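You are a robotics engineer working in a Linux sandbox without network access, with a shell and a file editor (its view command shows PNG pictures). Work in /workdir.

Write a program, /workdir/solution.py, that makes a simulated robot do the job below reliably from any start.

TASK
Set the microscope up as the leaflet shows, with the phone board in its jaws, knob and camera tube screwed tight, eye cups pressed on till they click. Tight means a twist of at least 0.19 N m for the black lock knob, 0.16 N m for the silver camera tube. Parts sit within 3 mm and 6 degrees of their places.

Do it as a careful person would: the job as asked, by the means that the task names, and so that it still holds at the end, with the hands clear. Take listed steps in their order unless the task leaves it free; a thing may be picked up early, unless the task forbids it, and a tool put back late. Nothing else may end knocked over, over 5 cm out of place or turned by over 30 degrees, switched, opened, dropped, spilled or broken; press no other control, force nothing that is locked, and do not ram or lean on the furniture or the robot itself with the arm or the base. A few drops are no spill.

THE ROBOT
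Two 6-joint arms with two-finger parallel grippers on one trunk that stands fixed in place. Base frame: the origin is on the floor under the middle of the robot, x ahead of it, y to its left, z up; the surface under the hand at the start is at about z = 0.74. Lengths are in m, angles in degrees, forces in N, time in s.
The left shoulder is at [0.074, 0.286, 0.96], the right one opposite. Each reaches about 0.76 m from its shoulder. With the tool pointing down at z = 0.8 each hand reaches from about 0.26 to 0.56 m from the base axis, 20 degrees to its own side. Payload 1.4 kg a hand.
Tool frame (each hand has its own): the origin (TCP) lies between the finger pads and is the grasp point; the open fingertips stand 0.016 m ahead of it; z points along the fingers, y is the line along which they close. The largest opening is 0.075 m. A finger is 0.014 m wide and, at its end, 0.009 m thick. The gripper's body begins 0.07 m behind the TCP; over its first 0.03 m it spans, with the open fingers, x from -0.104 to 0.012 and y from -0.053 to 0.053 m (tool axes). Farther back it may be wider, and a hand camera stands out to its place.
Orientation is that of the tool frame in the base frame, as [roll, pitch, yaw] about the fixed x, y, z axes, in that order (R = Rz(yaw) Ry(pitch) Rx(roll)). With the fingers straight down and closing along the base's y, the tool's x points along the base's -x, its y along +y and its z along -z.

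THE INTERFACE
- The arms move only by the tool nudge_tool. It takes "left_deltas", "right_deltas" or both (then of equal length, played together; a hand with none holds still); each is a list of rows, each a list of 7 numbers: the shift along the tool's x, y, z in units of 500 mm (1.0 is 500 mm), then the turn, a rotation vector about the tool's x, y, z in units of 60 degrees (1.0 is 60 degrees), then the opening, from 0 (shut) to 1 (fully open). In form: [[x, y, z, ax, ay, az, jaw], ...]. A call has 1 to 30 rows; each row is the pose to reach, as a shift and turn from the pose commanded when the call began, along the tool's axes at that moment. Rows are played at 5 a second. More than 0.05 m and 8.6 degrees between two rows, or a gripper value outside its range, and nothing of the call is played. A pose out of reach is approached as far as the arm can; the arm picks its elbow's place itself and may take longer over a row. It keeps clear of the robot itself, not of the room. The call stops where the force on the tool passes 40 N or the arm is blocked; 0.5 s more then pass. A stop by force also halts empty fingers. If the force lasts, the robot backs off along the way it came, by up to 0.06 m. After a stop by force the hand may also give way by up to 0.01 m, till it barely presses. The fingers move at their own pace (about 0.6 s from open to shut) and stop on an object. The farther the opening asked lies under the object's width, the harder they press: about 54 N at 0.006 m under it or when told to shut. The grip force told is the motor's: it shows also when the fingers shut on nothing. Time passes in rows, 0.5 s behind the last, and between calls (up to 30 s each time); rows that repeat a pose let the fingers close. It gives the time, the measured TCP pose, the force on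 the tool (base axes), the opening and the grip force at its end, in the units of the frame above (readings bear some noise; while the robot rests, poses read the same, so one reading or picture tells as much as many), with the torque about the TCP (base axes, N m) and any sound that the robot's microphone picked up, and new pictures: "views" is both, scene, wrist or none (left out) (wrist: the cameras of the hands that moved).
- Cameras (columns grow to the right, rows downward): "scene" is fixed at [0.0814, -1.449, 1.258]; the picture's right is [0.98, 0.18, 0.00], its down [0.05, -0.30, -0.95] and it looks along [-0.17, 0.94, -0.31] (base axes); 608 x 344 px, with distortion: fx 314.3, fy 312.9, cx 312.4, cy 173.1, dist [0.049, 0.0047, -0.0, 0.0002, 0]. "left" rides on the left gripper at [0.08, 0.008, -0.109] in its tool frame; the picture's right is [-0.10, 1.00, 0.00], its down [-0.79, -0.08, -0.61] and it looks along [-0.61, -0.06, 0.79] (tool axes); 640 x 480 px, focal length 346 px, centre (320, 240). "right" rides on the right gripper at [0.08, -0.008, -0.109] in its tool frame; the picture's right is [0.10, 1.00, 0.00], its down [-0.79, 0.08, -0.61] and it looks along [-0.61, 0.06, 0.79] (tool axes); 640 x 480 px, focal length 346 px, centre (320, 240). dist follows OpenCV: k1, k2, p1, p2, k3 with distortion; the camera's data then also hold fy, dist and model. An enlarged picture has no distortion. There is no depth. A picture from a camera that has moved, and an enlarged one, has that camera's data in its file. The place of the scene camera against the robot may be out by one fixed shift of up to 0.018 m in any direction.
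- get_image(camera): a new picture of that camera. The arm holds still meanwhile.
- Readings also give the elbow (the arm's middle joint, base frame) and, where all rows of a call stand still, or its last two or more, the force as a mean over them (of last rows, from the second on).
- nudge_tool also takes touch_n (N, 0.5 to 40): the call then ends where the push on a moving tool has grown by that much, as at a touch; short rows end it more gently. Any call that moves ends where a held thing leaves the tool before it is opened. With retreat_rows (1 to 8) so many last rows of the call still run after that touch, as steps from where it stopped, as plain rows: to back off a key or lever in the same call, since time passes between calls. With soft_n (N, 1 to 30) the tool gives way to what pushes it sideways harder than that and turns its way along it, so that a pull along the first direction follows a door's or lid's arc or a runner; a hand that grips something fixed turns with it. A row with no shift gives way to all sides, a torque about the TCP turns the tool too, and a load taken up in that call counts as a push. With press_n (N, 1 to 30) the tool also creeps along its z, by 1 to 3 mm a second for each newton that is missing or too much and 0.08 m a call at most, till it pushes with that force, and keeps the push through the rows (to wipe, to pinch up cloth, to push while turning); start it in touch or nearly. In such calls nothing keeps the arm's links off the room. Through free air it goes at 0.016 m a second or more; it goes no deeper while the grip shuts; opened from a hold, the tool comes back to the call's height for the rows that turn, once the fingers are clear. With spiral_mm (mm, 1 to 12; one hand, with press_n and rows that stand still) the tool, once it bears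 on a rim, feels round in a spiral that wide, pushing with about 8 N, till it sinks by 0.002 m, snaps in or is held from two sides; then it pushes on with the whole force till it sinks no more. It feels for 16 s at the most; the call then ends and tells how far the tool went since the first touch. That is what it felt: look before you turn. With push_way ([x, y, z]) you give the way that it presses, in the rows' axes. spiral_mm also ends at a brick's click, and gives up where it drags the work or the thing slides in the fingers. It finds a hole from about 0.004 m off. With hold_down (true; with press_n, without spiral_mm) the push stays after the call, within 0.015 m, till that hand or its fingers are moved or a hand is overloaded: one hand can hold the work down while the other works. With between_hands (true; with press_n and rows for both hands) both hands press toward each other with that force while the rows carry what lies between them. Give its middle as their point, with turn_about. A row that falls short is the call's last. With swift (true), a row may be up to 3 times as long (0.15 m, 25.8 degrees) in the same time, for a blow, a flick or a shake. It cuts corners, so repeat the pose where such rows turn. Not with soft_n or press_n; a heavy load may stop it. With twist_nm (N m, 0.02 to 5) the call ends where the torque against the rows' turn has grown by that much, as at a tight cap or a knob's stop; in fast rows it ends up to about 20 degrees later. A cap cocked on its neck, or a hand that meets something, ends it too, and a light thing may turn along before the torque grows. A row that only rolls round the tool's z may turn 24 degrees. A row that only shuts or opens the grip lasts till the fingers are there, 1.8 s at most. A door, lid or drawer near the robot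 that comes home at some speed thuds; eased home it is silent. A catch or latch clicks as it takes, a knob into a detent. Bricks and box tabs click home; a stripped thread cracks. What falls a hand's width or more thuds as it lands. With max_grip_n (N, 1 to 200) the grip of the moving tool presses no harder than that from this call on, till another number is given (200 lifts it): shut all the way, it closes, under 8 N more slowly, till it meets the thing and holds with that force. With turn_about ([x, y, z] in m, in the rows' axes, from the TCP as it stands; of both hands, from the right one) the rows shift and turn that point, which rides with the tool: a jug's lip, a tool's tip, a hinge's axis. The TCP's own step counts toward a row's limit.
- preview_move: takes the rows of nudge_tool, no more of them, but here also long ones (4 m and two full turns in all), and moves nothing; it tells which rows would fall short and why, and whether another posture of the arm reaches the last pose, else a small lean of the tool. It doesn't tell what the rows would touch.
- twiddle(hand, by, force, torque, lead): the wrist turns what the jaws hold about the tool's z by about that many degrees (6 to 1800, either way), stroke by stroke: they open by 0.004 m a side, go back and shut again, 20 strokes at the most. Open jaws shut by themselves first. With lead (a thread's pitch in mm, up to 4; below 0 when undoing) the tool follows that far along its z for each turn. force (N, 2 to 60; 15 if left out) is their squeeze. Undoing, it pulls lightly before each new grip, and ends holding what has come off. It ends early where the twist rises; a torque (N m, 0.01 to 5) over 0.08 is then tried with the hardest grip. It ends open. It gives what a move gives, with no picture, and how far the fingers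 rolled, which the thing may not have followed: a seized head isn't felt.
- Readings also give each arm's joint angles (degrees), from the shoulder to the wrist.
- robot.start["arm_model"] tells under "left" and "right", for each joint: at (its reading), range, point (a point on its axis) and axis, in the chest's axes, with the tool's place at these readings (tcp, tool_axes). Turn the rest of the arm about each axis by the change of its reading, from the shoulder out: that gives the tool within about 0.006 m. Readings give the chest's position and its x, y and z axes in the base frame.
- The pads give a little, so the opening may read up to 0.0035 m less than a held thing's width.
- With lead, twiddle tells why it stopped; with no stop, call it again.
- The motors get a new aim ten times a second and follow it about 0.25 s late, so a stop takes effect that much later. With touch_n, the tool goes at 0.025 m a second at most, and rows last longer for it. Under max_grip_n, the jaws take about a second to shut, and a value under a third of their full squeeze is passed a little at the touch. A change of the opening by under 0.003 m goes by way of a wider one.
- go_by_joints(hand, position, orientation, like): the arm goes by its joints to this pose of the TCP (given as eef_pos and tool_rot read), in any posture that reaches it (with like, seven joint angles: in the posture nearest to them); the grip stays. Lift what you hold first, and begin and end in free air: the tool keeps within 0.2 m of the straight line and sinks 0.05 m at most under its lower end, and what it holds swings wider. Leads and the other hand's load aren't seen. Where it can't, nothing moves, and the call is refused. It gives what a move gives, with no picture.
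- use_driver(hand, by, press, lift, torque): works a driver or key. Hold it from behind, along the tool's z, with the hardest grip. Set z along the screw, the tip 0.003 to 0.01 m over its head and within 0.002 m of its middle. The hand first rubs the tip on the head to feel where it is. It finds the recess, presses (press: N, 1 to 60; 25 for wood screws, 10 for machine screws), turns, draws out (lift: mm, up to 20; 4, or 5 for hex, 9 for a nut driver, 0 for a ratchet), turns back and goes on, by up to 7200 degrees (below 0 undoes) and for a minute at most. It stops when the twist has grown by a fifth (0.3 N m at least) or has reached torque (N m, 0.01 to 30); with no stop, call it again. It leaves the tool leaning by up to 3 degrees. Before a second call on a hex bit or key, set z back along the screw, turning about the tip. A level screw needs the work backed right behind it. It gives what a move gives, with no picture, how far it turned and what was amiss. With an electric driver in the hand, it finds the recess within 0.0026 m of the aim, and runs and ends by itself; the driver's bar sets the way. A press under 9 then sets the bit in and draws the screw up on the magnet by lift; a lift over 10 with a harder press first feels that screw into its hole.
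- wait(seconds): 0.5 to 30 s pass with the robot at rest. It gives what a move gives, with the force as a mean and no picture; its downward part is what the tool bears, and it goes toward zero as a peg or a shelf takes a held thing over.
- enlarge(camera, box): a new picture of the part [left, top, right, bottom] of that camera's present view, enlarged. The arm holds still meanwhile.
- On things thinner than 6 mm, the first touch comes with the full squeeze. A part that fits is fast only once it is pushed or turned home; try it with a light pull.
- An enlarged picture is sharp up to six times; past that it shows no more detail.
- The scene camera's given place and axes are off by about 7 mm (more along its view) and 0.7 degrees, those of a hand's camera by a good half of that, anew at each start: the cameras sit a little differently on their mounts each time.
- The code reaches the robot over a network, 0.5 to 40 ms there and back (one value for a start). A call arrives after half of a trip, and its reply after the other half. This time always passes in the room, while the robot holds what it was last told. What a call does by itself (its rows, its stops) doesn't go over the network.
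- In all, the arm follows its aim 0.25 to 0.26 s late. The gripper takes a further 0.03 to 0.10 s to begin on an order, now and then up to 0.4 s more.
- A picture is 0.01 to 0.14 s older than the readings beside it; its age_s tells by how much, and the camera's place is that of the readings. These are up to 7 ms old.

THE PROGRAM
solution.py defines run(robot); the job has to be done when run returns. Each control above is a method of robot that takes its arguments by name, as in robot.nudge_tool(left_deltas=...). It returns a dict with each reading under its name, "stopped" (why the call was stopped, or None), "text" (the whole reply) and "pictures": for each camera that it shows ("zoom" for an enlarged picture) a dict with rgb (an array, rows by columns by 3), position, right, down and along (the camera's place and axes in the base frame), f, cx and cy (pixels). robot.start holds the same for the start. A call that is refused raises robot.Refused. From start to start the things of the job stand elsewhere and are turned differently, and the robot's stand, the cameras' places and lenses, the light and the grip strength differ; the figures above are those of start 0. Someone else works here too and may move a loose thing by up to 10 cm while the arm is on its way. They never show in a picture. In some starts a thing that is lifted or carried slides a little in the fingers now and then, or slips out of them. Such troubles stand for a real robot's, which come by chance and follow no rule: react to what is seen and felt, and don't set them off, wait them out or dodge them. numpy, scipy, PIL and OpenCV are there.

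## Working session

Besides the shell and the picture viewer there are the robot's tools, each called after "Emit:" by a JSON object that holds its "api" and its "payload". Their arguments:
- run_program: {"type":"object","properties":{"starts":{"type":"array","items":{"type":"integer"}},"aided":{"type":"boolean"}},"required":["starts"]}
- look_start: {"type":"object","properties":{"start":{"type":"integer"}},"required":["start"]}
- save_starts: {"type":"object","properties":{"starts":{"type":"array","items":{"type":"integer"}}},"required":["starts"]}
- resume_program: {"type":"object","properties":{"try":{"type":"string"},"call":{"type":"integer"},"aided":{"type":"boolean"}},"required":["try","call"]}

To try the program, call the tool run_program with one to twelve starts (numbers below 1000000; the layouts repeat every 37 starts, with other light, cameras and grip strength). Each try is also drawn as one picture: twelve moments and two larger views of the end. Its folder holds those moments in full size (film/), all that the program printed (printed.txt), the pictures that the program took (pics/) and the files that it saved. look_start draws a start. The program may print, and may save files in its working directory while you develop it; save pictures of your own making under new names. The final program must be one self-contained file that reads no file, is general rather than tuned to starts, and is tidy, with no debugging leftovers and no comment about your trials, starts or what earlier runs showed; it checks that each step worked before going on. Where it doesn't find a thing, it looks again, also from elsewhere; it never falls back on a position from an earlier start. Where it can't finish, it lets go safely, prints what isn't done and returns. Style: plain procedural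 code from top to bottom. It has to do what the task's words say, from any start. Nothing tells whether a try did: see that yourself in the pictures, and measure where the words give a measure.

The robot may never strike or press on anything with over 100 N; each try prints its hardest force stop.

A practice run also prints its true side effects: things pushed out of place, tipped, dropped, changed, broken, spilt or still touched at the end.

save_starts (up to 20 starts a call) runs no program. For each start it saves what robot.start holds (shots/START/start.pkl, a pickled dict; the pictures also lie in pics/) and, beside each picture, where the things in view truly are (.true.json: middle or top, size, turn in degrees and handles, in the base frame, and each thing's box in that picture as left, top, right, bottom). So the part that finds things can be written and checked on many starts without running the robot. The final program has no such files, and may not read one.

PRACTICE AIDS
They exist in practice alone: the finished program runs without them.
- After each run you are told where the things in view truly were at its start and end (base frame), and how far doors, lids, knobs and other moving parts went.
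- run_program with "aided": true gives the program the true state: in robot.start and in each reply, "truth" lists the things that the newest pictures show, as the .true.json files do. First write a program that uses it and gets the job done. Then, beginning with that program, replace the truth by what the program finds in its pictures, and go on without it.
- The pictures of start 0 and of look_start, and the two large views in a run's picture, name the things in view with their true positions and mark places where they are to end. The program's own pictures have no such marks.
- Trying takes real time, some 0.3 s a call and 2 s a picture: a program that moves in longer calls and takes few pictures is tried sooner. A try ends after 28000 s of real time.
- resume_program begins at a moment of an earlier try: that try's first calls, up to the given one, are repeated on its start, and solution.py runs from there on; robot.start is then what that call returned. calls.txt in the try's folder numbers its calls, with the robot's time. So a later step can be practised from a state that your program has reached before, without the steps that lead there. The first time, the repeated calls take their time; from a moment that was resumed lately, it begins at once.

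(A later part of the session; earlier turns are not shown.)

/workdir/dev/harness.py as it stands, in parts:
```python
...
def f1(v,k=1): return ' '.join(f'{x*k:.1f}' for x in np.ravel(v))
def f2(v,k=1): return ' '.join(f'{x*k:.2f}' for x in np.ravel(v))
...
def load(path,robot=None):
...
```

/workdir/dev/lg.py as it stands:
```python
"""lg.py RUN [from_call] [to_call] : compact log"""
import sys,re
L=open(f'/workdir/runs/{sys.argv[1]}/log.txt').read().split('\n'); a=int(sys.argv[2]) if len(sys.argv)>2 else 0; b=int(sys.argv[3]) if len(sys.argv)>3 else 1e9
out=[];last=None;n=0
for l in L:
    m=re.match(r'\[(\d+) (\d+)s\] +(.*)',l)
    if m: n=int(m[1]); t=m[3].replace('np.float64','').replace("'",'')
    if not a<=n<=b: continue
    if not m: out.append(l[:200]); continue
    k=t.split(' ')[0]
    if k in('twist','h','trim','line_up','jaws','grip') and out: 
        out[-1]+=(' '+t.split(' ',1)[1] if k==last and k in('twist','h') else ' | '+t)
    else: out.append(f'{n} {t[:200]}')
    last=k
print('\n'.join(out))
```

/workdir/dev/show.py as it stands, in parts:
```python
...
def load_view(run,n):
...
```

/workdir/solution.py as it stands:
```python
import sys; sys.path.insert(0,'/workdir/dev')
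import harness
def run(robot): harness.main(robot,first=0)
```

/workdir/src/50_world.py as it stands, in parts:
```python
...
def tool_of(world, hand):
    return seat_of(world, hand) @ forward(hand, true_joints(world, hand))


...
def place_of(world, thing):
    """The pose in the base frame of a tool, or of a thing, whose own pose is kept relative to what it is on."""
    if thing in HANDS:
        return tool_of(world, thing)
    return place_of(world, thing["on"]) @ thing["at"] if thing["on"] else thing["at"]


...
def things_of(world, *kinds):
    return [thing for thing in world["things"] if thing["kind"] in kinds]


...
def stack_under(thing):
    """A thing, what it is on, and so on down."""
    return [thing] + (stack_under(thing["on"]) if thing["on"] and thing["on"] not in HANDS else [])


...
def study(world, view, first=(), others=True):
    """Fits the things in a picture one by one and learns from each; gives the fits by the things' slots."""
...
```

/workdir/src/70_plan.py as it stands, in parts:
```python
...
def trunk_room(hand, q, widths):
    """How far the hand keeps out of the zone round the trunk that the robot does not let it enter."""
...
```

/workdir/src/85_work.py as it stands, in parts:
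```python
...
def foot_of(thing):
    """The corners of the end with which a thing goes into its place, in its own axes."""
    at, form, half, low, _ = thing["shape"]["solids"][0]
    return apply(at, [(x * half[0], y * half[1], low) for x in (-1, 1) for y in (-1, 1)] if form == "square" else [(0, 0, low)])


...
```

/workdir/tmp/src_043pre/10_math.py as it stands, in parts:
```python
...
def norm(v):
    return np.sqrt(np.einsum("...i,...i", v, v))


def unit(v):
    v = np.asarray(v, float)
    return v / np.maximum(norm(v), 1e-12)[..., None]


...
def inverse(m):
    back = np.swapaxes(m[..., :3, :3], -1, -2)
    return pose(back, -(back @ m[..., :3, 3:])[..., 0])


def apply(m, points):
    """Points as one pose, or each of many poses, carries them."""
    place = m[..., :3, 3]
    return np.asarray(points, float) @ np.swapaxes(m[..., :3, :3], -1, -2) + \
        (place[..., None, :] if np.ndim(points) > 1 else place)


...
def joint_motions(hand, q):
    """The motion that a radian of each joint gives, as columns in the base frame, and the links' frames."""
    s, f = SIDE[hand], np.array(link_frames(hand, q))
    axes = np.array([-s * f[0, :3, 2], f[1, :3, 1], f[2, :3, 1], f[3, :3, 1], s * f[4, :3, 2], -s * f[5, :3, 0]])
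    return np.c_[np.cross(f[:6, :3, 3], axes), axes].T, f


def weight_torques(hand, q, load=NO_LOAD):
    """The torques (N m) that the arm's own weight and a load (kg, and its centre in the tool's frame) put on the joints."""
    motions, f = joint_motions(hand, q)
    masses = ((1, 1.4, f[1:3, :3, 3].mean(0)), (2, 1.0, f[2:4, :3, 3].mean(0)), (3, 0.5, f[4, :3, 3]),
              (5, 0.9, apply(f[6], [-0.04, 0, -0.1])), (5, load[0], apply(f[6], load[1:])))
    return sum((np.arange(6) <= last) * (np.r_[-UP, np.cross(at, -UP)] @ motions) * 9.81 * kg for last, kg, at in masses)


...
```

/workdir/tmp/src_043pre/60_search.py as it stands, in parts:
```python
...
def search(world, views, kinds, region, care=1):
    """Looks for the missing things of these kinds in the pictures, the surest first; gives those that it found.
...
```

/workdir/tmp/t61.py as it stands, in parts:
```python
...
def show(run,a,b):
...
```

```bash
cd /workdir; python dev/lg.py 043_start12 2015 2056 | cut -c1-170
```

```text
2016 follow 11.0 off(world) 5.0 -2.9 9.7 ang 1.8 F -0.4 -2.3 4.0 | h 19.7
2017 follow 17.1 off(world) -1.1 -1.1 -6.4 ang 0.6 F -0.9 1.3 -3.1 | line_up miss 2.22
2024 follow 11.0 off(world) 8.8 -5.0 8.6 ang 2.3 F 2.2 -3.3 3.1 | h 20.1
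2025 follow 18.0 off(world) 0.0 -1.9 -5.1 ang 0.4 F -0.2 0.2 -4.0
2025 PRINT Trying again: the eyepiece did not go in.
2025 FIND AGAIN base
2029 look base 0.77/0.8 err 10.7 4.9 -0.0
2029 MOVE eyepiece (right, (4.45), 440.0 -458.6 rest 0, tilt, 53, -15.8 28.8 139.3 -35.2 112.2 18.4) | grip (0.66, slid, 0.6)
2033 look 
2034 follow 23.0 off(world) 1.3 0.1 3.2 ang 0.8 F -0.1 -0.6 3.9 | jaws 41.4 0.1
2036 follow 45.0 off(world) -0.8 1.1 -1.4 ang 0.4 F 2.7 -1.9 -3.6
2037 look eyepiece 0.52/1.3 [0.5 0.7 0.7 | 0.3 0.5 -0.1] err 7.8 4.3 0.1
2037 MOVE eyepiece (right, (1.6), 441.6 -458.4 rest 0, tilt, 38, -33.3 38.3 102.6 32.3 52.1 -74.9)
2039 look eyepiece 0.78/1.3 [2.9 -0.9 -0.2 | -0.4 -0.2 -0.4] err 9.3 2.5 0.0
2040 follow 37.0 off(world) -0.3 1.0 -1.4 ang 0.2 F -0.1 -0.5 1.6 | jaws 28.0 57.6
2042 follow 30.0 off(world) -2.7 1.1 -3.7 ang 0.9 F -0.5 0.2 -2.6 | grip (0.81, slid, 1.3)
2043 look eyepiece 0.81/1.2 [-0.1 -0.4 0.2 | -1.3 0.1 0.0] err 9.4 2.4 1.5
2043 MOVE eyepiece (right, (0.9), goal, tilt, 63, 7.0 50.9 50.0 52.1 30.0 -42.3) | grip (0.77, slid, 0.3)
2045 look base None ; body 0.62/1.5 ; arm None ; column None | line_up miss 0.84
2050 follow 11.0 off(world) -1.0 1.1 -2.6 ang 0.6 F 8.0 -1.9 0.2 | h 6.0 6.0
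2051 follow 10.0 off(world) -0.1 -3.1 5.4 ang 0.5 F 9.3 -3.6 3.1 | h 0.2 | jaws 41.1 0.0
2053 follow 45.0 off(world) 0.2 -1.0 -6.5 ang 0.6 F -7.7 0.8 -1.9
2054 look eyepiece 0.82/0.6 [0.3 -0.0 0.3 | -0.0 1.1 -0.2] err 9.2 3.4 1.0
2054 STATE s12 after eyepiece
2054 MOVE cup (left, (7.2), 525.2 431.0 rest 0, tilt, 0, -21.1 61.0 62.6 58.2 89.3 87.8)
2054 MOVE cup None
```

```bash
cd /workdir && cat > dev/ins.py <<'E'
"""ins.py RUNPREFIX.. : insertion attempts per kind"""
import sys,re,glob,collections
tot=collections.defaultdict(list)
for p in sys.argv[1:]:
  for d in sorted(glob.glob(f'/workdir/runs/{p}_start*')):
    kind=None;n=0;s=d.split('start')[1]
    for l in open(d+'/log.txt',errors='ignore'):
        m=re.search(r'MOVE (\w+)',l)
        if m:
            if n: tot[kind].append(n)
            kind=m[1];n=0
        if 'line_up' in l: n+=1
    if n: tot[kind].append(n)
for k,v in tot.items(): print(k,len(v),dict(sorted(collections.Counter(v).items())))
E
python dev/ins.py 042 043
```

```text
lamp 110 {1: 98, 2: 5, 3: 2, 4: 2, 7: 3}
plate 18 {1: 15, 2: 3}
jaw 34 {1: 22, 2: 8, 3: 2, 5: 1, 7: 1}
board 16 {1: 12, 2: 3, 3: 1}
column 11 {1: 10, 2: 1}
sleeve 11 {1: 10, 3: 1}
arm 11 {1: 10, 3: 1}
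knob 11 {1: 11}
body 12 {1: 12}
tube 11 {1: 11}
camera 9 {1: 6, 2: 1, 3: 2}
eyepiece 29 {1: 16, 2: 1, 3: 3, 4: 2, 7: 7}
cup 22 {1: 22}
```

```bash
cd /workdir && cat dev/show.py | head -30; cat > dev/foot.py <<'E'
"""foot.py RUN kind [from to]: believed foot place against the seat after line_up / shoulder stroke / glide"""
import sys,re,glob; sys.path.insert(0,'/workdir/dev')
from harness import *
import show
run,kind=sys.argv[1:3]; a,b=(int(sys.argv[3]),int(sys.argv[4])) if len(sys.argv)>3 else (0,1e9)
rec={r[0]:r for r in pickle.load(open(f'runs/{run}/rec.pkl','rb'))}
vs=sorted(int(os.path.basename(p)[1:-4]) for p in glob.glob(f'runs/{run}/v*.pkl'))
cur=None;last=None
step=[s for s in STEPS if s[0]==kind][0]
for l in open(f'runs/{run}/log.txt',errors='ignore'):
    m=re.search(r'MOVE (\w+)',l)
    if m: cur=m[1]
    if 'line_up' in l and cur==kind:
        n=int(l[1:].split()[0])
        if not a<=n<=b: continue
        v=max(x for x in vs if x<=n)
        if v!=last:
            view,w=show.load_view(run,str(v)); last=v
            t=[t for t in w['things'] if t['on'] in HANDS][0]; h=t['on']
            hosts=things_of(w,step[1]); study(w,view,[x for u in hosts for x in stack_under(u)])
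        out=[]
        for k in (n,n+1,n+2):
            w[h]['read']=rec[k][3]
            seats=[place_of(w,u)@p for u in hosts for p in step[2]]
            seat=min(seats,key=lambda s:norm(s[:3,3]-place_of(w,t)[:3,3]))
            f=apply(inverse(seat)@place_of(w,t),foot_of(t).mean(0))-foot_of(t).mean(0)
            out.append(f1(f-[0,0,step[3]*MM],1e3))
            if k==n: d=inverse(seat)[:3,:3]@joint_motions(h,rec[k][3])[0][:3,1]; ty=inverse(seat)[:3,:3]@tool_of(w,h)[:3,1]; tz=inverse(seat)[:3,:3]@tool_of(w,h)[:3,2]
        print(n,l.split()[-1],' | '.join(out),' dir',f1(unit(d)),'ty',f1(ty),'tz',f1(tz))
E
python dev/foot.py 043_start12 eyepiece
```

```text
"""show.py run n1 n2 .. [-z zoom] : views with the belief after study"""
import sys; sys.path.insert(0,'/workdir/dev')
from lib import *
def load_view(run,n):
    v,things,w=pickle.load(open(f'/workdir/runs/{run}/v{n}.pkl','rb'))
    v['tones']=cv2.GaussianBlur(tones_of(v['rgb'].astype(np.float32)),(0,0),.7)
    by={t['slot']:t for t in things}
    for t in things:
        t['shape']=shape_of(t['kind'])
        if isinstance(t['on'],int): t['on']=by[t['on']]
    w['things']=things
    return v,w
def overlay(v,w,up=2,box=(160,110,480,350),lines=True):
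    v['camera']=camera_of(w,v['hand'])
    th=[t for t in present(w) if in_sight(v,t['shape'],inverse(v['camera'])@place_of(w,t))]
    sc=scene_of(w,v,th)
    im=draw(v,sc,range(len(th)) if lines else [],up=up)
    return im[box[1]*up:box[3]*up,box[0]*up:box[2]*up]
if __name__=='__main__':
    a=sys.argv[1:]; box=(200,120,440,300); W=520
    if a[0]=='-w': a=a[1:]; box=(0,0,640,480)
    if a[0]=='-m': a=a[1:]; box=(140,70,500,340)
    ims=[]
    for n in a[1:]:
        raw=n.endswith('r'); n=n.rstrip('r')
        v,w=load_view(a[0],n); study(w,v,[t for t in w['things'] if t['on'] and not t['fitted']])
        ims.append((n,overlay(v,w,1 if box[2]==640 else 2,box,not raw)))
    tile(ims,2 if len(ims)>1 else 1,W)
1660 0.49 -0.4 9.2 18.2 | -0.5 -0.9 -0.1 | -1.4 2.3 -9.8  dir -1.0 -0.0 0.0 ty 0.5 0.9 0.0 tz 0.4 -0.2 -0.9
1676 1.23 0.1 7.3 17.6 | -0.4 -2.1 0.2 | 2.5 -2.7 -0.5  dir -1.0 -0.1 0.0 ty 0.5 0.9 0.0 tz 0.6 -0.3 -0.8
1681 0.96 0.2 -1.1 -0.2 | 1.4 -2.0 -0.4 | 4.3 -1.6 -0.4  dir -1.0 -0.1 0.0 ty 0.5 0.9 -0.0 tz 0.5 -0.3 -0.8
1689 7.58 2.5 -5.9 -0.5 | 2.7 -7.1 -0.5 | 2.2 -2.5 -0.4  dir -1.0 -0.1 0.0 ty 0.5 0.9 -0.0 tz 0.5 -0.3 -0.8
1698 2.26 -0.7 3.4 1.6 | -2.0 1.3 -0.7 | -0.8 3.7 -4.0  dir -1.0 -0.1 0.0 ty 0.5 0.9 0.0 tz 0.5 -0.3 -0.8
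1702 0.84 0.2 -1.1 -0.5 | 3.0 -2.7 -0.6 | 3.1 -0.8 -0.8  dir -1.0 -0.1 0.0 ty 0.5 0.9 -0.0 tz 0.5 -0.3 -0.8
1708 1.12 2.3 1.7 3.9 | 2.6 -0.7 -0.0 | 5.3 -0.7 -0.0  dir -1.0 -0.1 0.0 ty 0.5 0.9 0.0 tz 0.6 -0.3 -0.8
1716 6.65 1.4 -4.5 -0.7 | 2.0 -5.1 -0.7 | 0.9 0.5 -0.6  dir -1.0 -0.1 0.0 ty 0.5 0.9 -0.0 tz 0.6 -0.3 -0.8
1732 3.83 -2.0 16.0 25.6 | -1.6 3.7 1.3 | 8.2 5.1 0.8  dir -1.0 0.0 0.0 ty -0.3 1.0 -0.0 tz 0.6 0.2 -0.8
1740 0.80 1.8 3.9 6.3 | 1.9 0.4 -0.0 | 9.2 1.9 -0.6  dir -1.0 0.0 0.0 ty -0.3 1.0 -0.0 tz 0.6 0.2 -0.8
1748 4.70 2.1 -2.6 -0.0 | 2.5 -3.3 -0.2 | 5.4 -2.0 -0.7  dir -1.0 0.0 0.0 ty -0.3 1.0 0.0 tz 0.6 0.2 -0.8
1756 1.07 -0.1 3.8 4.0 | -0.3 1.0 -1.2 | -3.3 2.4 -16.7  dir -1.0 0.0 0.0 ty -0.3 1.0 0.0 tz 0.6 0.2 -0.8
1776 1.23 -0.7 5.9 10.3 | -1.5 -0.9 -2.0 | 2.8 1.5 -4.3  dir -1.0 -0.0 0.0 ty -0.0 1.0 0.0 tz 0.8 0.0 -0.6
1783 1.18 1.2 2.1 6.8 | 1.2 -2.2 -1.4 | 8.4 -0.6 -2.6  dir -1.0 -0.0 0.0 ty -0.0 1.0 0.0 tz 0.8 0.0 -0.6
1788 1.02 -1.6 0.3 -2.3 | -1.9 0.4 -3.7 | 1.4 1.8 -6.3  dir -1.0 -0.0 0.0 ty -0.0 1.0 -0.0 tz 0.8 0.0 -0.6
1793 0.87 -0.5 3.7 4.7 | -0.3 -0.1 -1.5 | 3.4 1.3 -4.8  dir -1.0 -0.0 0.0 ty -0.0 1.0 0.0 tz 0.8 0.0 -0.6
1797 1.03 -1.2 0.8 2.4 | -0.3 -2.2 -2.0 | 6.7 -1.7 -2.6  dir -1.0 -0.0 0.0 ty -0.0 1.0 0.0 tz 0.8 0.0 -0.6
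1804 0.29 2.4 4.0 8.7 | 2.2 -1.7 -1.5 | 8.9 -0.1 -2.3  dir -1.0 -0.0 0.0 ty -0.0 1.0 0.0 tz 0.8 0.0 -0.6
1812 4.92 1.3 -3.9 -2.0 | 1.8 -4.4 -1.7 | 8.2 -3.3 -2.5  dir -1.0 -0.0 0.0 ty -0.0 1.0 -0.0 tz 0.8 -0.0 -0.6
1826 1.49 -1.3 10.0 18.6 | -1.2 0.1 -0.3 | 4.3 1.3 -3.6  dir -1.0 -0.1 0.0 ty 0.5 0.9 0.0 tz 0.7 -0.4 -0.6
1831 0.97 0.6 2.4 4.6 | 1.5 -1.1 -1.4 | 9.1 -3.1 -2.4  dir -1.0 -0.1 0.0 ty 0.5 0.9 0.0 tz 0.7 -0.4 -0.6
1839 3.74 1.8 -1.7 -1.8 | 2.2 -2.5 -1.4 | 8.1 -3.1 -2.6  dir -1.0 -0.1 0.0 ty 0.5 0.9 -0.0 tz 0.7 -0.4 -0.6
1845 1.25 -0.6 -0.6 -1.4 | -0.3 -1.3 -1.5 | 7.3 -1.3 -2.7  dir -1.0 -0.1 0.0 ty 0.5 0.9 -0.0 tz 0.7 -0.4 -0.6
1851 1.37 0.7 -1.7 -1.5 | 1.0 -2.4 -1.5 | 6.7 -3.1 -2.6  dir -1.0 -0.1 0.0 ty 0.5 0.9 0.0 tz 0.7 -0.4 -0.6
1859 1.50 0.6 -0.7 1.2 | 0.7 -2.7 -1.3 | 10.0 -3.7 -2.3  dir -1.0 -0.1 0.0 ty 0.5 0.9 0.0 tz 0.7 -0.4 -0.6
1867 4.12 1.5 -1.2 -2.2 | 2.1 -2.1 -2.1 | 9.0 -3.9 -3.0  dir -1.0 -0.1 0.0 ty 0.5 0.9 -0.0 tz 0.7 -0.4 -0.6
1883 1.39 -1.1 12.9 24.2 | -0.8 -0.3 -1.6 | 1.5 -0.5 -3.6  dir -1.0 0.1 -0.0 ty -0.5 0.9 -0.0 tz 0.7 0.4 -0.6
1889 1.15 2.3 4.8 7.8 | 2.4 0.6 -1.5 | 7.6 1.8 -2.3  dir -1.0 0.1 -0.0 ty -0.5 0.9 -0.0 tz 0.7 0.4 -0.6
1894 0.64 -1.6 -0.2 -1.1 | -1.8 -1.5 -3.2 | 0.2 0.5 -5.9  dir -1.0 0.1 -0.0 ty -0.5 0.9 0.0 tz 0.7 0.4 -0.6
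1899 1.08 -0.5 3.8 4.0 | -0.5 -0.0 -2.7 | 1.9 0.7 -4.3  dir -1.0 0.1 -0.0 ty -0.5 0.9 0.0 tz 0.7 0.4 -0.6
1903 1.06 -0.6 1.6 2.8 | -0.0 -0.9 -2.2 | 2.4 -0.0 -4.1  dir -1.0 0.1 -0.0 ty -0.5 0.9 0.0 tz 0.7 0.4 -0.6
1909 0.32 2.0 3.7 5.7 | 2.2 0.7 0.2 | 7.4 1.9 -2.4  dir -1.0 0.1 -0.0 ty -0.5 0.9 -0.0 tz 0.7 0.4 -0.6
1917 2.86 -0.0 -3.4 -1.6 | 0.3 -3.9 -1.6 | 4.6 -2.0 -2.4  dir -1.0 0.1 -0.0 ty -0.5 0.9 -0.0 tz 0.7 0.4 -0.6
1930 0.53 0.5 10.0 20.6 | 1.1 -1.4 -0.4 | 9.8 -0.1 -1.4  dir -1.0 -0.1 0.0 ty 0.2 1.0 0.0 tz 0.8 -0.2 -0.6
1935 0.74 0.5 1.6 3.9 | 1.5 -2.2 -1.6 | 7.7 -0.8 -2.4  dir -1.0 -0.1 0.0 ty 0.3 1.0 -0.0 tz 0.8 -0.2 -0.6
1941 0.17 -1.2 0.5 -0.9 | -1.0 -1.2 -1.8 | 4.4 2.1 -5.4  dir -1.0 -0.1 0.0 ty 0.3 1.0 0.0 tz 0.8 -0.2 -0.6
1950 1.13 0.8 5.2 6.9 | 1.1 0.7 -1.0 | 8.9 0.4 -2.2  dir -1.0 -0.1 0.0 ty 0.3 1.0 0.0 tz 0.8 -0.2 -0.6
1954 0.15 -0.4 -0.0 0.7 | -0.2 -2.3 -1.0 | 6.9 -1.8 -2.5  dir -1.0 -0.1 0.0 ty 0.3 1.0 0.0 tz 0.8 -0.2 -0.6
1959 0.22 2.2 2.6 6.5 | 3.2 -2.6 -0.8 | 10.0 -2.3 -1.9  dir -1.0 -0.1 0.0 ty 0.3 1.0 0.0 tz 0.8 -0.2 -0.6
1967 5.51 2.2 -3.1 -1.7 | 3.3 -3.8 -1.4 | 9.1 -3.4 -2.4  dir -1.0 -0.1 0.0 ty 0.3 1.0 0.0 tz 0.8 -0.2 -0.6
1983 2.46 0.6 15.4 26.4 | 0.9 2.0 -0.1 | 7.5 1.5 -1.4  dir -1.0 0.0 0.0 ty -0.3 1.0 -0.0 tz 0.8 0.2 -0.6
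1990 1.24 1.4 4.8 6.8 | 1.6 -0.1 -1.6 | 7.9 1.7 -2.6  dir -1.0 0.0 0.0 ty -0.3 1.0 -0.0 tz 0.8 0.2 -0.6
1997 1.11 -0.5 1.7 1.1 | -0.3 -0.3 -2.3 | 3.3 0.6 -5.1  dir -1.0 0.0 0.0 ty -0.3 1.0 0.0 tz 0.8 0.2 -0.6
2003 0.63 0.6 4.0 6.8 | 0.5 -0.9 -2.0 | 4.2 0.8 -4.2  dir -1.0 0.0 0.0 ty -0.3 1.0 0.0 tz 0.8 0.2 -0.6
2007 0.94 -0.8 1.8 3.8 | -0.3 -1.6 -2.3 | 3.0 1.1 -4.4  dir -1.0 0.0 0.0 ty -0.3 1.0 0.0 tz 0.8 0.2 -0.6
2014 1.48 2.2 4.2 4.7 | 2.1 0.6 -1.7 | 7.8 1.6 -2.6  dir -1.0 0.0 0.0 ty -0.3 1.0 -0.0 tz 0.8 0.2 -0.6
2022 2.22 -0.7 -2.5 -1.9 | -0.2 -3.1 -1.8 | 6.7 -2.7 -2.5  dir -1.0 0.0 0.0 ty -0.3 1.0 0.0 tz 0.8 0.2 -0.6
2048 0.84 -1.0 12.1 25.3 | -1.8 -2.2 -1.2 | -0.7 -0.8 -15.0  dir -1.0 0.1 -0.0 ty -0.9 0.5 -0.0 tz 0.3 0.5 -0.8
```

```bash
cd /workdir && cat > tmp/t2.py <<'E'
import sys,glob,re; sys.path.insert(0,'/workdir/dev')
from harness import *
rows=[]
for d in sorted(glob.glob('runs/04[23]_start*')):
    try: rec=pickle.load(open(d+'/rec.pkl','rb'))
    except Exception: continue
    fol={int(l[1:].split()[0]):l.split()[3] for l in open(d+'/log.txt',errors='ignore') if ' follow ' in l}
    for n,h,aims,read,load,F,T,wd in rec:
        if fol.get(n) in('37.0','45.0') and not load[0] and len(aims)>6:
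            way=np.sign(aims[-1]-aims[-4])*(np.abs(aims[-1]-aims[-4])>.25)
            rows.append((d+h,fol[n]=='37.0',way,aims[-1]-read,weight_torques(h,read),np.abs(aims[-1]-aims[-2])))
arm=np.array([r[0] for r in rows]); kind=np.array([r[1] for r in rows]); way,e,tq,sp=(np.array([r[k] for r in rows]) for k in(2,3,4,5))
for j in range(6):
  for kd in (1,0):
    out=[]
    for s in(1,-1):
        m=(way[:,j]==s)&(kind==kd); v=e[m,j]*s
        out.append(f'{s:+d} n{m.sum()} med {np.median(v):.2f} iqr {np.percentile(v,25):.2f}..{np.percentile(v,75):.2f} p95 {np.percentile(v,95):.2f} tq {np.median(tq[m,j]):.1f}')
    print(j,'approach' if kd else 'withdraw',' | '.join(out))
for j in range(6):
    meds=[np.median((e[:,j]*way[:,j])[(arm==a)&(way[:,j]!=0)]) for a in np.unique(arm) if (arm==a).sum()>12]
    print(j,'per-arm lag',f2(np.percentile(meds,[5,25,50,75,95])))
E
python tmp/t2.py
```

```text
0 approach +1 n115 med 0.44 iqr 0.34..0.51 p95 1.46 tq 0.0 | -1 n59 med 0.43 iqr 0.37..0.50 p95 0.69 tq 0.0
0 withdraw +1 n96 med 0.41 iqr 0.33..0.51 p95 0.59 tq 0.0 | -1 n150 med 0.40 iqr 0.32..0.47 p95 0.59 tq 0.0
numpy/_core/fromnumeric.py:3860: RuntimeWarning: Mean of empty slice.
  return _methods._mean(a, axis=axis, dtype=dtype,
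numpy/_core/_methods.py:144: RuntimeWarning: invalid value encountered in scalar divide
  ret = ret.dtype.type(ret / rcount)
Traceback (most recent call last):
  File "/workdir/tmp/t2.py", line 18, in <module>
    out.append(f'{s:+d} n{m.sum()} med {np.median(v):.2f} iqr {np.percentile(v,25):.2f}..{np.percentile(v,75):.2f} p95 {np.percentile(v,95):.2f} tq {np.median(tq[m,j]):.1f}')
                                                               ~~~~~~~~~~~~~^^^^^^
IndexError: index -1 is out of bounds for axis 0 with size 0
```

```bash
cd /workdir && sed -i 's/        out.append(f/        if m.sum()>3: out.append(f/' tmp/t2.py && python tmp/t2.py 2>&1 | grep -v -i warn
```

```text
  return _methods._mean(a, axis=axis, dtype=dtype,
  ret = ret.dtype.type(ret / rcount)
0 approach +1 n115 med 0.44 iqr 0.34..0.51 p95 1.46 tq 0.0 | -1 n59 med 0.43 iqr 0.37..0.50 p95 0.69 tq 0.0
0 withdraw +1 n96 med 0.41 iqr 0.33..0.51 p95 0.59 tq 0.0 | -1 n150 med 0.40 iqr 0.32..0.47 p95 0.59 tq 0.0
1 approach +1 n665 med 1.20 iqr 1.03..1.42 p95 1.84 tq 9.4
1 withdraw +1 n39 med 1.03 iqr 0.83..1.32 p95 2.40 tq 9.2 | -1 n555 med 1.45 iqr 1.22..1.68 p95 2.09 tq 8.7
2 approach +1 n467 med 0.64 iqr 0.48..0.84 p95 1.25 tq 3.9 | -1 n170 med 1.13 iqr 0.86..1.43 p95 2.17 tq 5.0
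2 withdraw +1 n103 med 0.86 iqr 0.55..1.13 p95 1.50 tq 5.1 | -1 n560 med 0.98 iqr 0.77..1.19 p95 1.71 tq 4.4
3 approach +1 n19 med 0.83 iqr 0.67..1.00 p95 1.30 tq 0.9 | -1 n643 med 0.85 iqr 0.68..1.06 p95 1.56 tq 0.1
3 withdraw +1 n659 med 0.77 iqr 0.57..0.95 p95 1.33 tq 0.1 | -1 n7 med 1.02 iqr 0.47..1.29 p95 5.27 tq 0.3
4 approach +1 n43 med 0.76 iqr 0.67..0.91 p95 2.07 tq 0.3 | -1 n19 med 0.64 iqr 0.55..0.74 p95 0.93 tq -0.2
4 withdraw +1 n48 med 0.82 iqr 0.70..0.96 p95 1.12 tq -0.2 | -1 n46 med 0.79 iqr 0.67..0.92 p95 1.06 tq 0.3
5 approach +1 n110 med 0.62 iqr 0.52..0.78 p95 1.88 tq -0.0 | -1 n59 med 0.58 iqr 0.45..0.73 p95 1.01 tq -0.0
5 withdraw +1 n95 med 0.61 iqr 0.49..0.75 p95 0.95 tq 0.0 | -1 n149 med 0.52 iqr 0.40..0.69 p95 0.92 tq -0.0
0 per-arm lag 0.29 0.35 0.40 0.43 0.51
1 per-arm lag 1.12 1.24 1.36 1.41 1.61
2 per-arm lag 0.77 0.84 0.89 0.94 1.06
3 per-arm lag 0.70 0.77 0.82 0.90 0.97
4 per-arm lag nan nan nan nan nan
5 per-arm lag 0.45 0.55 0.59 0.65 0.74
```

```bash
cd /workdir && python dev/lg.py 043_start15 748 765 | cut -c1-230; echo; python dev/lg.py 043_start18 678 720 | cut -c1-230; grep -a -E "SHORT" runs/043_start15/log.txt | cut -c1-220 | head -8
```

```text
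748 line_up miss 0.83
750 follow 10.5 off(world) -3.5 0.3 6.9 ang 0.6 F 0.5 -2.5 10.0 | h 1.8
751 SOUND [heard: snap]
756 SHORT r as the arm can: row 1 (row 1: the arm cant take that pose from this posture; short by 0.0 m and 3.0 degrees) | jaws 44.8 0.1
757 follow 45.0 off(world) 3.0 5.2 -4.0 ang 1.7 F -1.8 3.6 -3.4
758 look cup 0.82/0.5 [0.3 -0.2 0.1 | -0.5 0.5 0.1] err 0.1 -0.3 0.6
758 MOVE cup (left, (6.07), 565.1 292.0 rest 0, tilt, 0, 6.2 62.5 59.9 56.8 89.7 -99.0)
763 look cup 0.69/0.4 [0.2 0.4 0.1 | -0.1 0.0 0.1] err 0.3 2.3 0.7
764 follow 37.0 off(world) 8.5 -2.0 12.7 ang 2.3 F -0.9 -0.1 3.7
765 follow 45.0 off(world) -4.3 0.7 -4.9 ang 0.9 F -0.7 -0.3 -2.2
765 PRINT Trying again: the fingers did not get round the cup.
765 FIND AGAIN cup

678 follow 10.5 off(world) -6.4 -0.2 7.8 ang 1.2 F -3.3 -2.0 9.6 | h 3.9
681 SOUND [heard: snap]
684 SHORT r as the arm can: row 1 (row 1: the arm cant take that pose from this posture; short by 0.0 m and 3.0 degrees) | jaws 45.0 0.0
685 FAR 0.3 5.3 -9.0 7.3 0.5 1.0 None
685 follow 45.0 off(world) -2.2 4.1 -7.6 ang 2.3 F 0.2 4.5 -3.8
686 FAR 0.3 5.3 -8.9 7.1 0.5 1.0 None
686 look cup 0.80/0.4 [0.3 -0.1 -0.3 | -0.2 0.1 0.0] err -15.7 2.1 1.1
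686 MOVE cup (left, (2.14), 535.7 339.4 rest 0, tilt, 15, -3.2 52.7 77.8 30.5 94.5 10.3)
688 look cup 0.64/0.4 [-0.4 -0.6 -0.1 | -0.0 -0.0 -0.2] err -15.9 3.9 0.5
689 follow 37.0 off(world) 0.6 -14.9 10.0 ang 2.9 F -10.8 -2.1 14.1
690 follow 45.0 off(world) 6.0 -10.4 -17.0 ang 2.4 F 5.9 0.7 -1.6
690 PRINT Trying again: the fingers did not get round the cup.
690 FIND AGAIN cup
691 FAR -0.5 1.0 -3.8 6.2 3.5 -1.0 None
694 look 
696 look 
698 look 
698 guesses cup 3 3 0.73/1 0.61/179 0.26/90 0.25/90 0.24/90
698 FOUND cup 535.5 337.7 747.5 tilt 0
698 look cup 0.77/0.7 [-0.5 2.2 0.2 | 0.1 -0.1 -0.2] err -15.6 5.5 0.5
698 look cup 0.75/1.5 [1.6 -2.1 -0.1 | -0.0 -0.1 -0.1] err -15.3 4.6 0.5
698 look cup 0.75/0.8 [-1.0 0.8 -0.4 | -0.0 0.0 0.2] err -15.5 4.9 0.4
698 MOVE cup (left, (2.2), 535.6 339.0 rest 0, tilt, 15, -3.8 55.5 72.0 42.8 77.8 -66.5)
700 look cup 0.73/0.7 [0.2 -1.5 -0.0 | -0.1 -0.0 -0.5] err -15.7 3.6 0.5
701 follow 37.0 off(world) -0.5 0.3 -1.1 ang 0.5 F 0.1 0.1 2.1 | jaws 32.5 58.3
703 follow 30.0 off(world) -4.3 0.1 -4.2 ang 1.1 F -0.4 0.0 -1.2 | grip (0.72, slid, 1.5)
704 look cup 0.72/1.3 [-0.8 0.7 -0.9 | 0.3 0.3 -0.0] err -16.1 4.8 1.3
704 MOVE cup (left, (0.47), goal, tilt, 23, 74.1 36.6 57.1 63.4 104.7 -51.3) | grip (0.72, slid, 0.1)
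706 look base 0.81/0.6 err -15.6 2.9 0.1 ; body 0.62/1.1 ; arm None ; eyepiece 0.80/0.8 | line_up miss 0.66
710 follow 10.5 off(world) -3.5 -0.8 7.5 ang 0.6 F -0.3 -6.0 8.1 | h 2.3
711 SOUND [heard: snap]
716 SHORT r as the arm can: row 1 (row 1: the arm cant take that pose from this posture; short by 0.0 m and 4.0 degrees) | jaws 44.6 0.0
717 FAR 0.4 7.1 -12.4 9.5 0.7 1.2 None
717 follow 45.0 off(world) -1.3 4.5 -5.7 ang 2.8 F -0.9 7.2 -3.6
718 FAR 0.4 7.2 -12.2 9.2 0.7 1.1 None
718 look cup 0.86/0.2 [-0.1 -0.2 -0.1 | 0.0 -0.0 -0.1] err -15.4 2.9 1.0
718 STATE s13 after cup
720 FAR 0.5 -2.6 -6.6 6.2 3.0 -1.1 None

[405 1608s] SHORT ar as the arm can: row 10 (row 10: the arm would meet the robot's body; short by 0.007 m and 0.0 degrees)
[413 1635s] SHORT r as the arm can: row 12 (row 12: the arm would meet the robot's body; short by 0.006 m and 0.0 degrees)
[421 1664s] SHORT ar as the arm can: row 13 (row 13: the arm would meet the robot's body; short by 0.006 m and 0.0 degrees)
[429 1691s] SHORT r as the arm can: row 10 (row 10: the arm would meet the robot's body; short by 0.004 m and 0.0 degrees)
[434 1705s] SHORT r as the arm can: row 13 (row 13: the arm would meet the robot's body; short by 0.004 m and 0.0 degrees)
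[756 2903s] SHORT r as the arm can: row 1 (row 1: the arm can't take that pose from this posture; short by 0.0 m and 3.0 degrees)
```

```bash
cd /workdir && cat > tmp/t3.py <<'E'
import sys,glob,re; sys.path.insert(0,'/workdir/dev')
from harness import *
print(JOINT_LOW,JOINT_HIGH)
for n,h,aims,read,load,F,T,wd in pickle.load(open('runs/043_start18/rec.pkl','rb')):
    if 709<=n<=717: print(n,f1(aims[-1]),'|',f1(read),'|',f1(F))
E
python tmp/t3.py; grep -a -h "SHORT" runs/04[23]_start*/log.txt | grep -a -v "robot's body" | cut -c1-170 | head -20; grep -a -A3 -E "^716\b" runs/043_start18/calls.txt | cut -c1-300; python dev/lg.py 043_start15 398 445 | cut -c1-150 | grep -a -E "MOVE|PRINT|SHORT"
```

```text
[-100.   -87.8   26.   -87.8   17.  -117.8] [100.  117.8 174.8  87.8 163.  117.8]
709 74.3 38.1 55.5 65.1 105.0 -51.6 | 74.3 36.9 55.6 65.1 104.8 -51.6 | -0.4 3.0 -0.7
710 73.2 36.6 59.3 61.1 104.0 -52.5 | 74.1 36.3 57.2 63.2 104.7 -51.8 | -0.3 -6.0 8.1
711 72.6 39.7 59.4 64.1 104.7 -51.9 | 73.8 36.8 57.5 63.3 104.8 -51.8 | -3.3 1.1 7.8
712 73.2 38.5 58.7 63.5 104.7 -51.9 | 73.8 36.6 57.5 63.2 104.8 -51.9 | -3.2 0.1 6.6
713 73.2 38.5 58.7 63.5 104.7 -51.9 | 73.8 36.6 57.6 63.1 104.9 -51.9 | -2.1 0.4 6.6
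714 73.2 38.5 58.7 63.5 104.7 -51.9 | 73.8 36.6 57.6 63.1 104.9 -51.9 | -2.4 0.2 5.8
715 73.2 38.5 58.7 63.5 104.7 -51.9 | 73.8 36.6 57.6 63.1 104.9 -51.9 | -3.1 0.5 6.6
716 73.2 38.5 58.7 63.5 104.7 -51.9 | 74.0 36.7 57.1 63.3 105.0 -51.9 | 0.4 0.2 0.8
717 75.8 37.0 48.0 73.8 106.2 -49.9 | 75.4 29.8 60.4 64.4 105.5 -51.0 | -0.9 7.2 -3.6
[508 2619s] SHORT r as the arm can: row 1 (row 1: the arm can't take that pose from this posture; short by 0.0 m and 3.0 degrees)
[165 2059s] SHORT ar as the arm can: row 7 (row 7: joint 4 at its end (1 is at the shoulder); short by 0.007 m and 0.0 degrees)
[579 3214s] SHORT ar as the arm can: row 1 (row 1: the arm can't take that pose from this posture; short by 0.0 m and 3.0 degrees)
[610 3313s] SHORT ar as the arm can: row 1 (row 1: the arm can't take that pose from this posture; short by 0.0 m and 3.0 degrees)
[628 3402s] SHORT ar as the arm can: row 1 (row 1: the arm can't take that pose from this posture; short by 0.0 m and 3.0 degrees)
[665 3517s] SHORT ar as the arm can: row 1 (row 1: the arm can't take that pose from this posture; short by 0.0 m and 3.0 degrees)
[1708 6464s] SHORT r as the arm can: row 1 (row 1: the arm can't take that pose from this posture; short by 0.0 m and 3.0 degrees)
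[1732 6551s] SHORT r as the arm can: row 1 (row 1: the arm can't take that pose from this posture; short by 0.0 m and 4.0 degrees)
[702 2636s] SHORT ar as the arm can: row 1 (row 1: the arm can't take that pose from this posture; short by 0.0 m and 3.0 degrees)
[756 2903s] SHORT r as the arm can: row 1 (row 1: the arm can't take that pose from this posture; short by 0.0 m and 3.0 degrees)
[684 2742s] SHORT r as the arm can: row 1 (row 1: the arm can't take that pose from this posture; short by 0.0 m and 3.0 degrees)
[716 2880s] SHORT r as the arm can: row 1 (row 1: the arm can't take that pose from this posture; short by 0.0 m and 4.0 degrees)
716 1777.6 s nudge_tool
717 1780.2 s nudge_tool
718 1781.1 s nudge_tool
719 1788.9 s nudge_tool
402 MOVE sleeve (right, (1.14), 533.8 -125.8 rest 0, tilt, 45, 28.8 47.4 91.6 14.4 127.2 51.3)
402 MOVE knob (right, (1.14), 463.1 -184.2 rest 0, tilt, 0, 21.5 48.7 86.6 45.4 89.5 -68.9)
402 MOVE body (right, (0.46), 413.7 -319.7 rest 0, tilt, 0, -5.8 38.1 93.5 49.1 90.0 17.3)
402 MOVE camera (left, (0.48), 245.8 47.5 rest 0, tilt, 22, 50.5 18.4 131.4 14.8 71.9 -47.9)
402 MOVE eyepiece (right, (0.8), 460.5 -1.5 rest 0, tilt, 15, 36.2 57.2 63.2 47.9 80.4 -32.9)
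402 MOVE column (right, (1.01), 179.2 132.2 rest 0, tilt, 23, 61.3 50.6 65.7 70.0 67.0 75.3)
405 SHORT ar as the arm can: row 10 (row 10: the arm would meet the robots body; short by 0.007 m and 0.0 degrees)
406 PRINT Trying again: the fingers did not get round the column.
406 MOVE column (left, (1.21), 179.8 131.7 rest 0, tilt, 23, 60.3 -19.7 145.7 37.1 105.5 45.0)
413 SHORT r as the arm can: row 12 (row 12: the arm would meet the robots body; short by 0.006 m and 0.0 degrees)
414 PRINT Trying again: the fingers did not get round the column.
414 MOVE column (right, (2.98), 180.2 132.1 rest 0, tilt, 37, 56.9 61.0 61.0 72.2 53.5 68.1)
421 SHORT ar as the arm can: row 13 (row 13: the arm would meet the robots body; short by 0.006 m and 0.0 degrees)
422 PRINT Trying again: the fingers did not get round the column.
422 MOVE column (left, (3.92), 179.1 132.2 rest 0, tilt, 15, 43.1 13.2 123.0 57.0 82.0 28.7)
429 SHORT r as the arm can: row 10 (row 10: the arm would meet the robots body; short by 0.004 m and 0.0 degrees)
430 PRINT Trying again: the fingers did not get round the column.
430 MOVE column (left, (5.12), 179.3 132.1 rest 0, tilt, 0, 47.8 -0.0 132.9 46.7 89.0 34.5)
434 SHORT r as the arm can: row 13 (row 13: the arm would meet the robots body; short by 0.004 m and 0.0 degrees)
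435 PRINT Trying again: the fingers did not get round the column.
435 MOVE column (left, (5.62), 179.7 131.8 rest 0, tilt, 37, 38.5 32.9 106.5 75.6 74.8 19.9)
442 MOVE column (left, (3.93), 485.0 396.6 rest 0, tilt, 37, -31.5 41.0 89.3 50.9 52.2 88.3) | grip (0.75, slid, 0.3)
```

```bash
cd /workdir && cat > tmp/t4.py <<'E'
import sys,glob,re; sys.path.insert(0,'/workdir/dev')
from harness import *
for d in sorted(glob.glob('runs/04[23]_start*')):
    try: rec=pickle.load(open(d+'/rec.pkl','rb'))
    except Exception: continue
    L=open(d+'/log.txt',errors='ignore').readlines()
    sh={int(l[1:].split()[0]) for l in L if 'SHORT' in l and 'body' in l}
    fol={int(l[1:].split()[0]):l.split()[3] for l in L if ' follow ' in l}
    for n,h,aims,read,load,F,T,wd in rec:
        a=trunk_room(h,aims,wd).min(); r=trunk_room(h,read[None],wd)[0]
        if n in sh or (a<.002 and fol.get(n)=='37.0'): print(d[5:],n,h,'SHORT' if n in sh else 'ok',fol.get(n),'aims',f1(a,1e3),'read',f1(r,1e3))
E
python tmp/t4.py
```

```text
042_start0 2 right SHORT None aims -32.6 read -37.2
042_start0 86 right SHORT None aims -4.7 read 0.1
042_start0 94 right SHORT None aims -5.3 read 12.2
042_start0 106 right SHORT 32.0 aims -8.2 read -4.2
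042_start0 127 right SHORT 32.0 aims -6.7 read -3.2
042_start0 138 right SHORT None aims -6.0 read -2.2
042_start0 140 right SHORT 32.0 aims -11.5 read -2.5
042_start0 542 right SHORT 37.0 aims -10.4 read 1.8
042_start0 560 right SHORT 37.0 aims -9.0 read -0.4
042_start0 578 right SHORT 37.0 aims -13.2 read 1.8
042_start0 597 right SHORT 37.0 aims -11.4 read -0.9
042_start0 610 left SHORT None aims -7.9 read 12.2
042_start0 614 left SHORT 37.0 aims -4.0 read 13.1
042_start0 630 right SHORT 37.0 aims -11.5 read -2.5
042_start0 645 left SHORT 37.0 aims -8.5 read -7.4
042_start0 655 left SHORT 37.0 aims -10.1 read -1.9
042_start10 83 left SHORT None aims -4.7 read 15.3
042_start10 123 left SHORT None aims 10.7 read 13.7
042_start10 162 right SHORT 32.0 aims -10.4 read -2.5
042_start10 195 left SHORT 37.0 aims -6.8 read -3.7
042_start10 203 left SHORT None aims -4.1 read 2.2
042_start10 205 left SHORT None aims -1.6 read 7.3
042_start16 82 right ok 37.0 aims -0.9 read 2.1
042_start16 94 right SHORT 37.0 aims -11.6 read 0.2
042_start16 106 right SHORT 37.0 aims -11.7 read 0.7
042_start16 118 right SHORT 37.0 aims -12.2 read -0.6
042_start16 130 right ok 37.0 aims -2.4 read 1.0
042_start16 309 right SHORT None aims -4.3 read 5.4
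042_start16 403 left ok 37.0 aims -0.4 read 3.8
042_start5 101 left SHORT 37.0 aims -9.3 read -3.3
042_start8 265 right SHORT 37.0 aims -12.7 read -0.4
042_start8 276 left SHORT None aims -3.5 read 7.3
042_start8 280 left ok 37.0 aims -5.6 read -2.2
043_start13 199 right ok 37.0 aims -1.6 read 5.1
043_start14 113 right ok 37.0 aims -0.0 read 8.3
043_start15 88 right ok 37.0 aims -0.9 read 0.8
043_start15 405 right SHORT 37.0 aims -3.6 read 11.3
043_start15 413 left SHORT 37.0 aims -2.1 read 9.3
043_start15 421 right SHORT 37.0 aims -1.8 read 7.3
043_start15 429 left SHORT 37.0 aims 1.2 read 11.4
043_start15 434 left SHORT 37.0 aims 0.0 read 10.0
043_start15 439 left ok 37.0 aims 1.5 read 1.7
```

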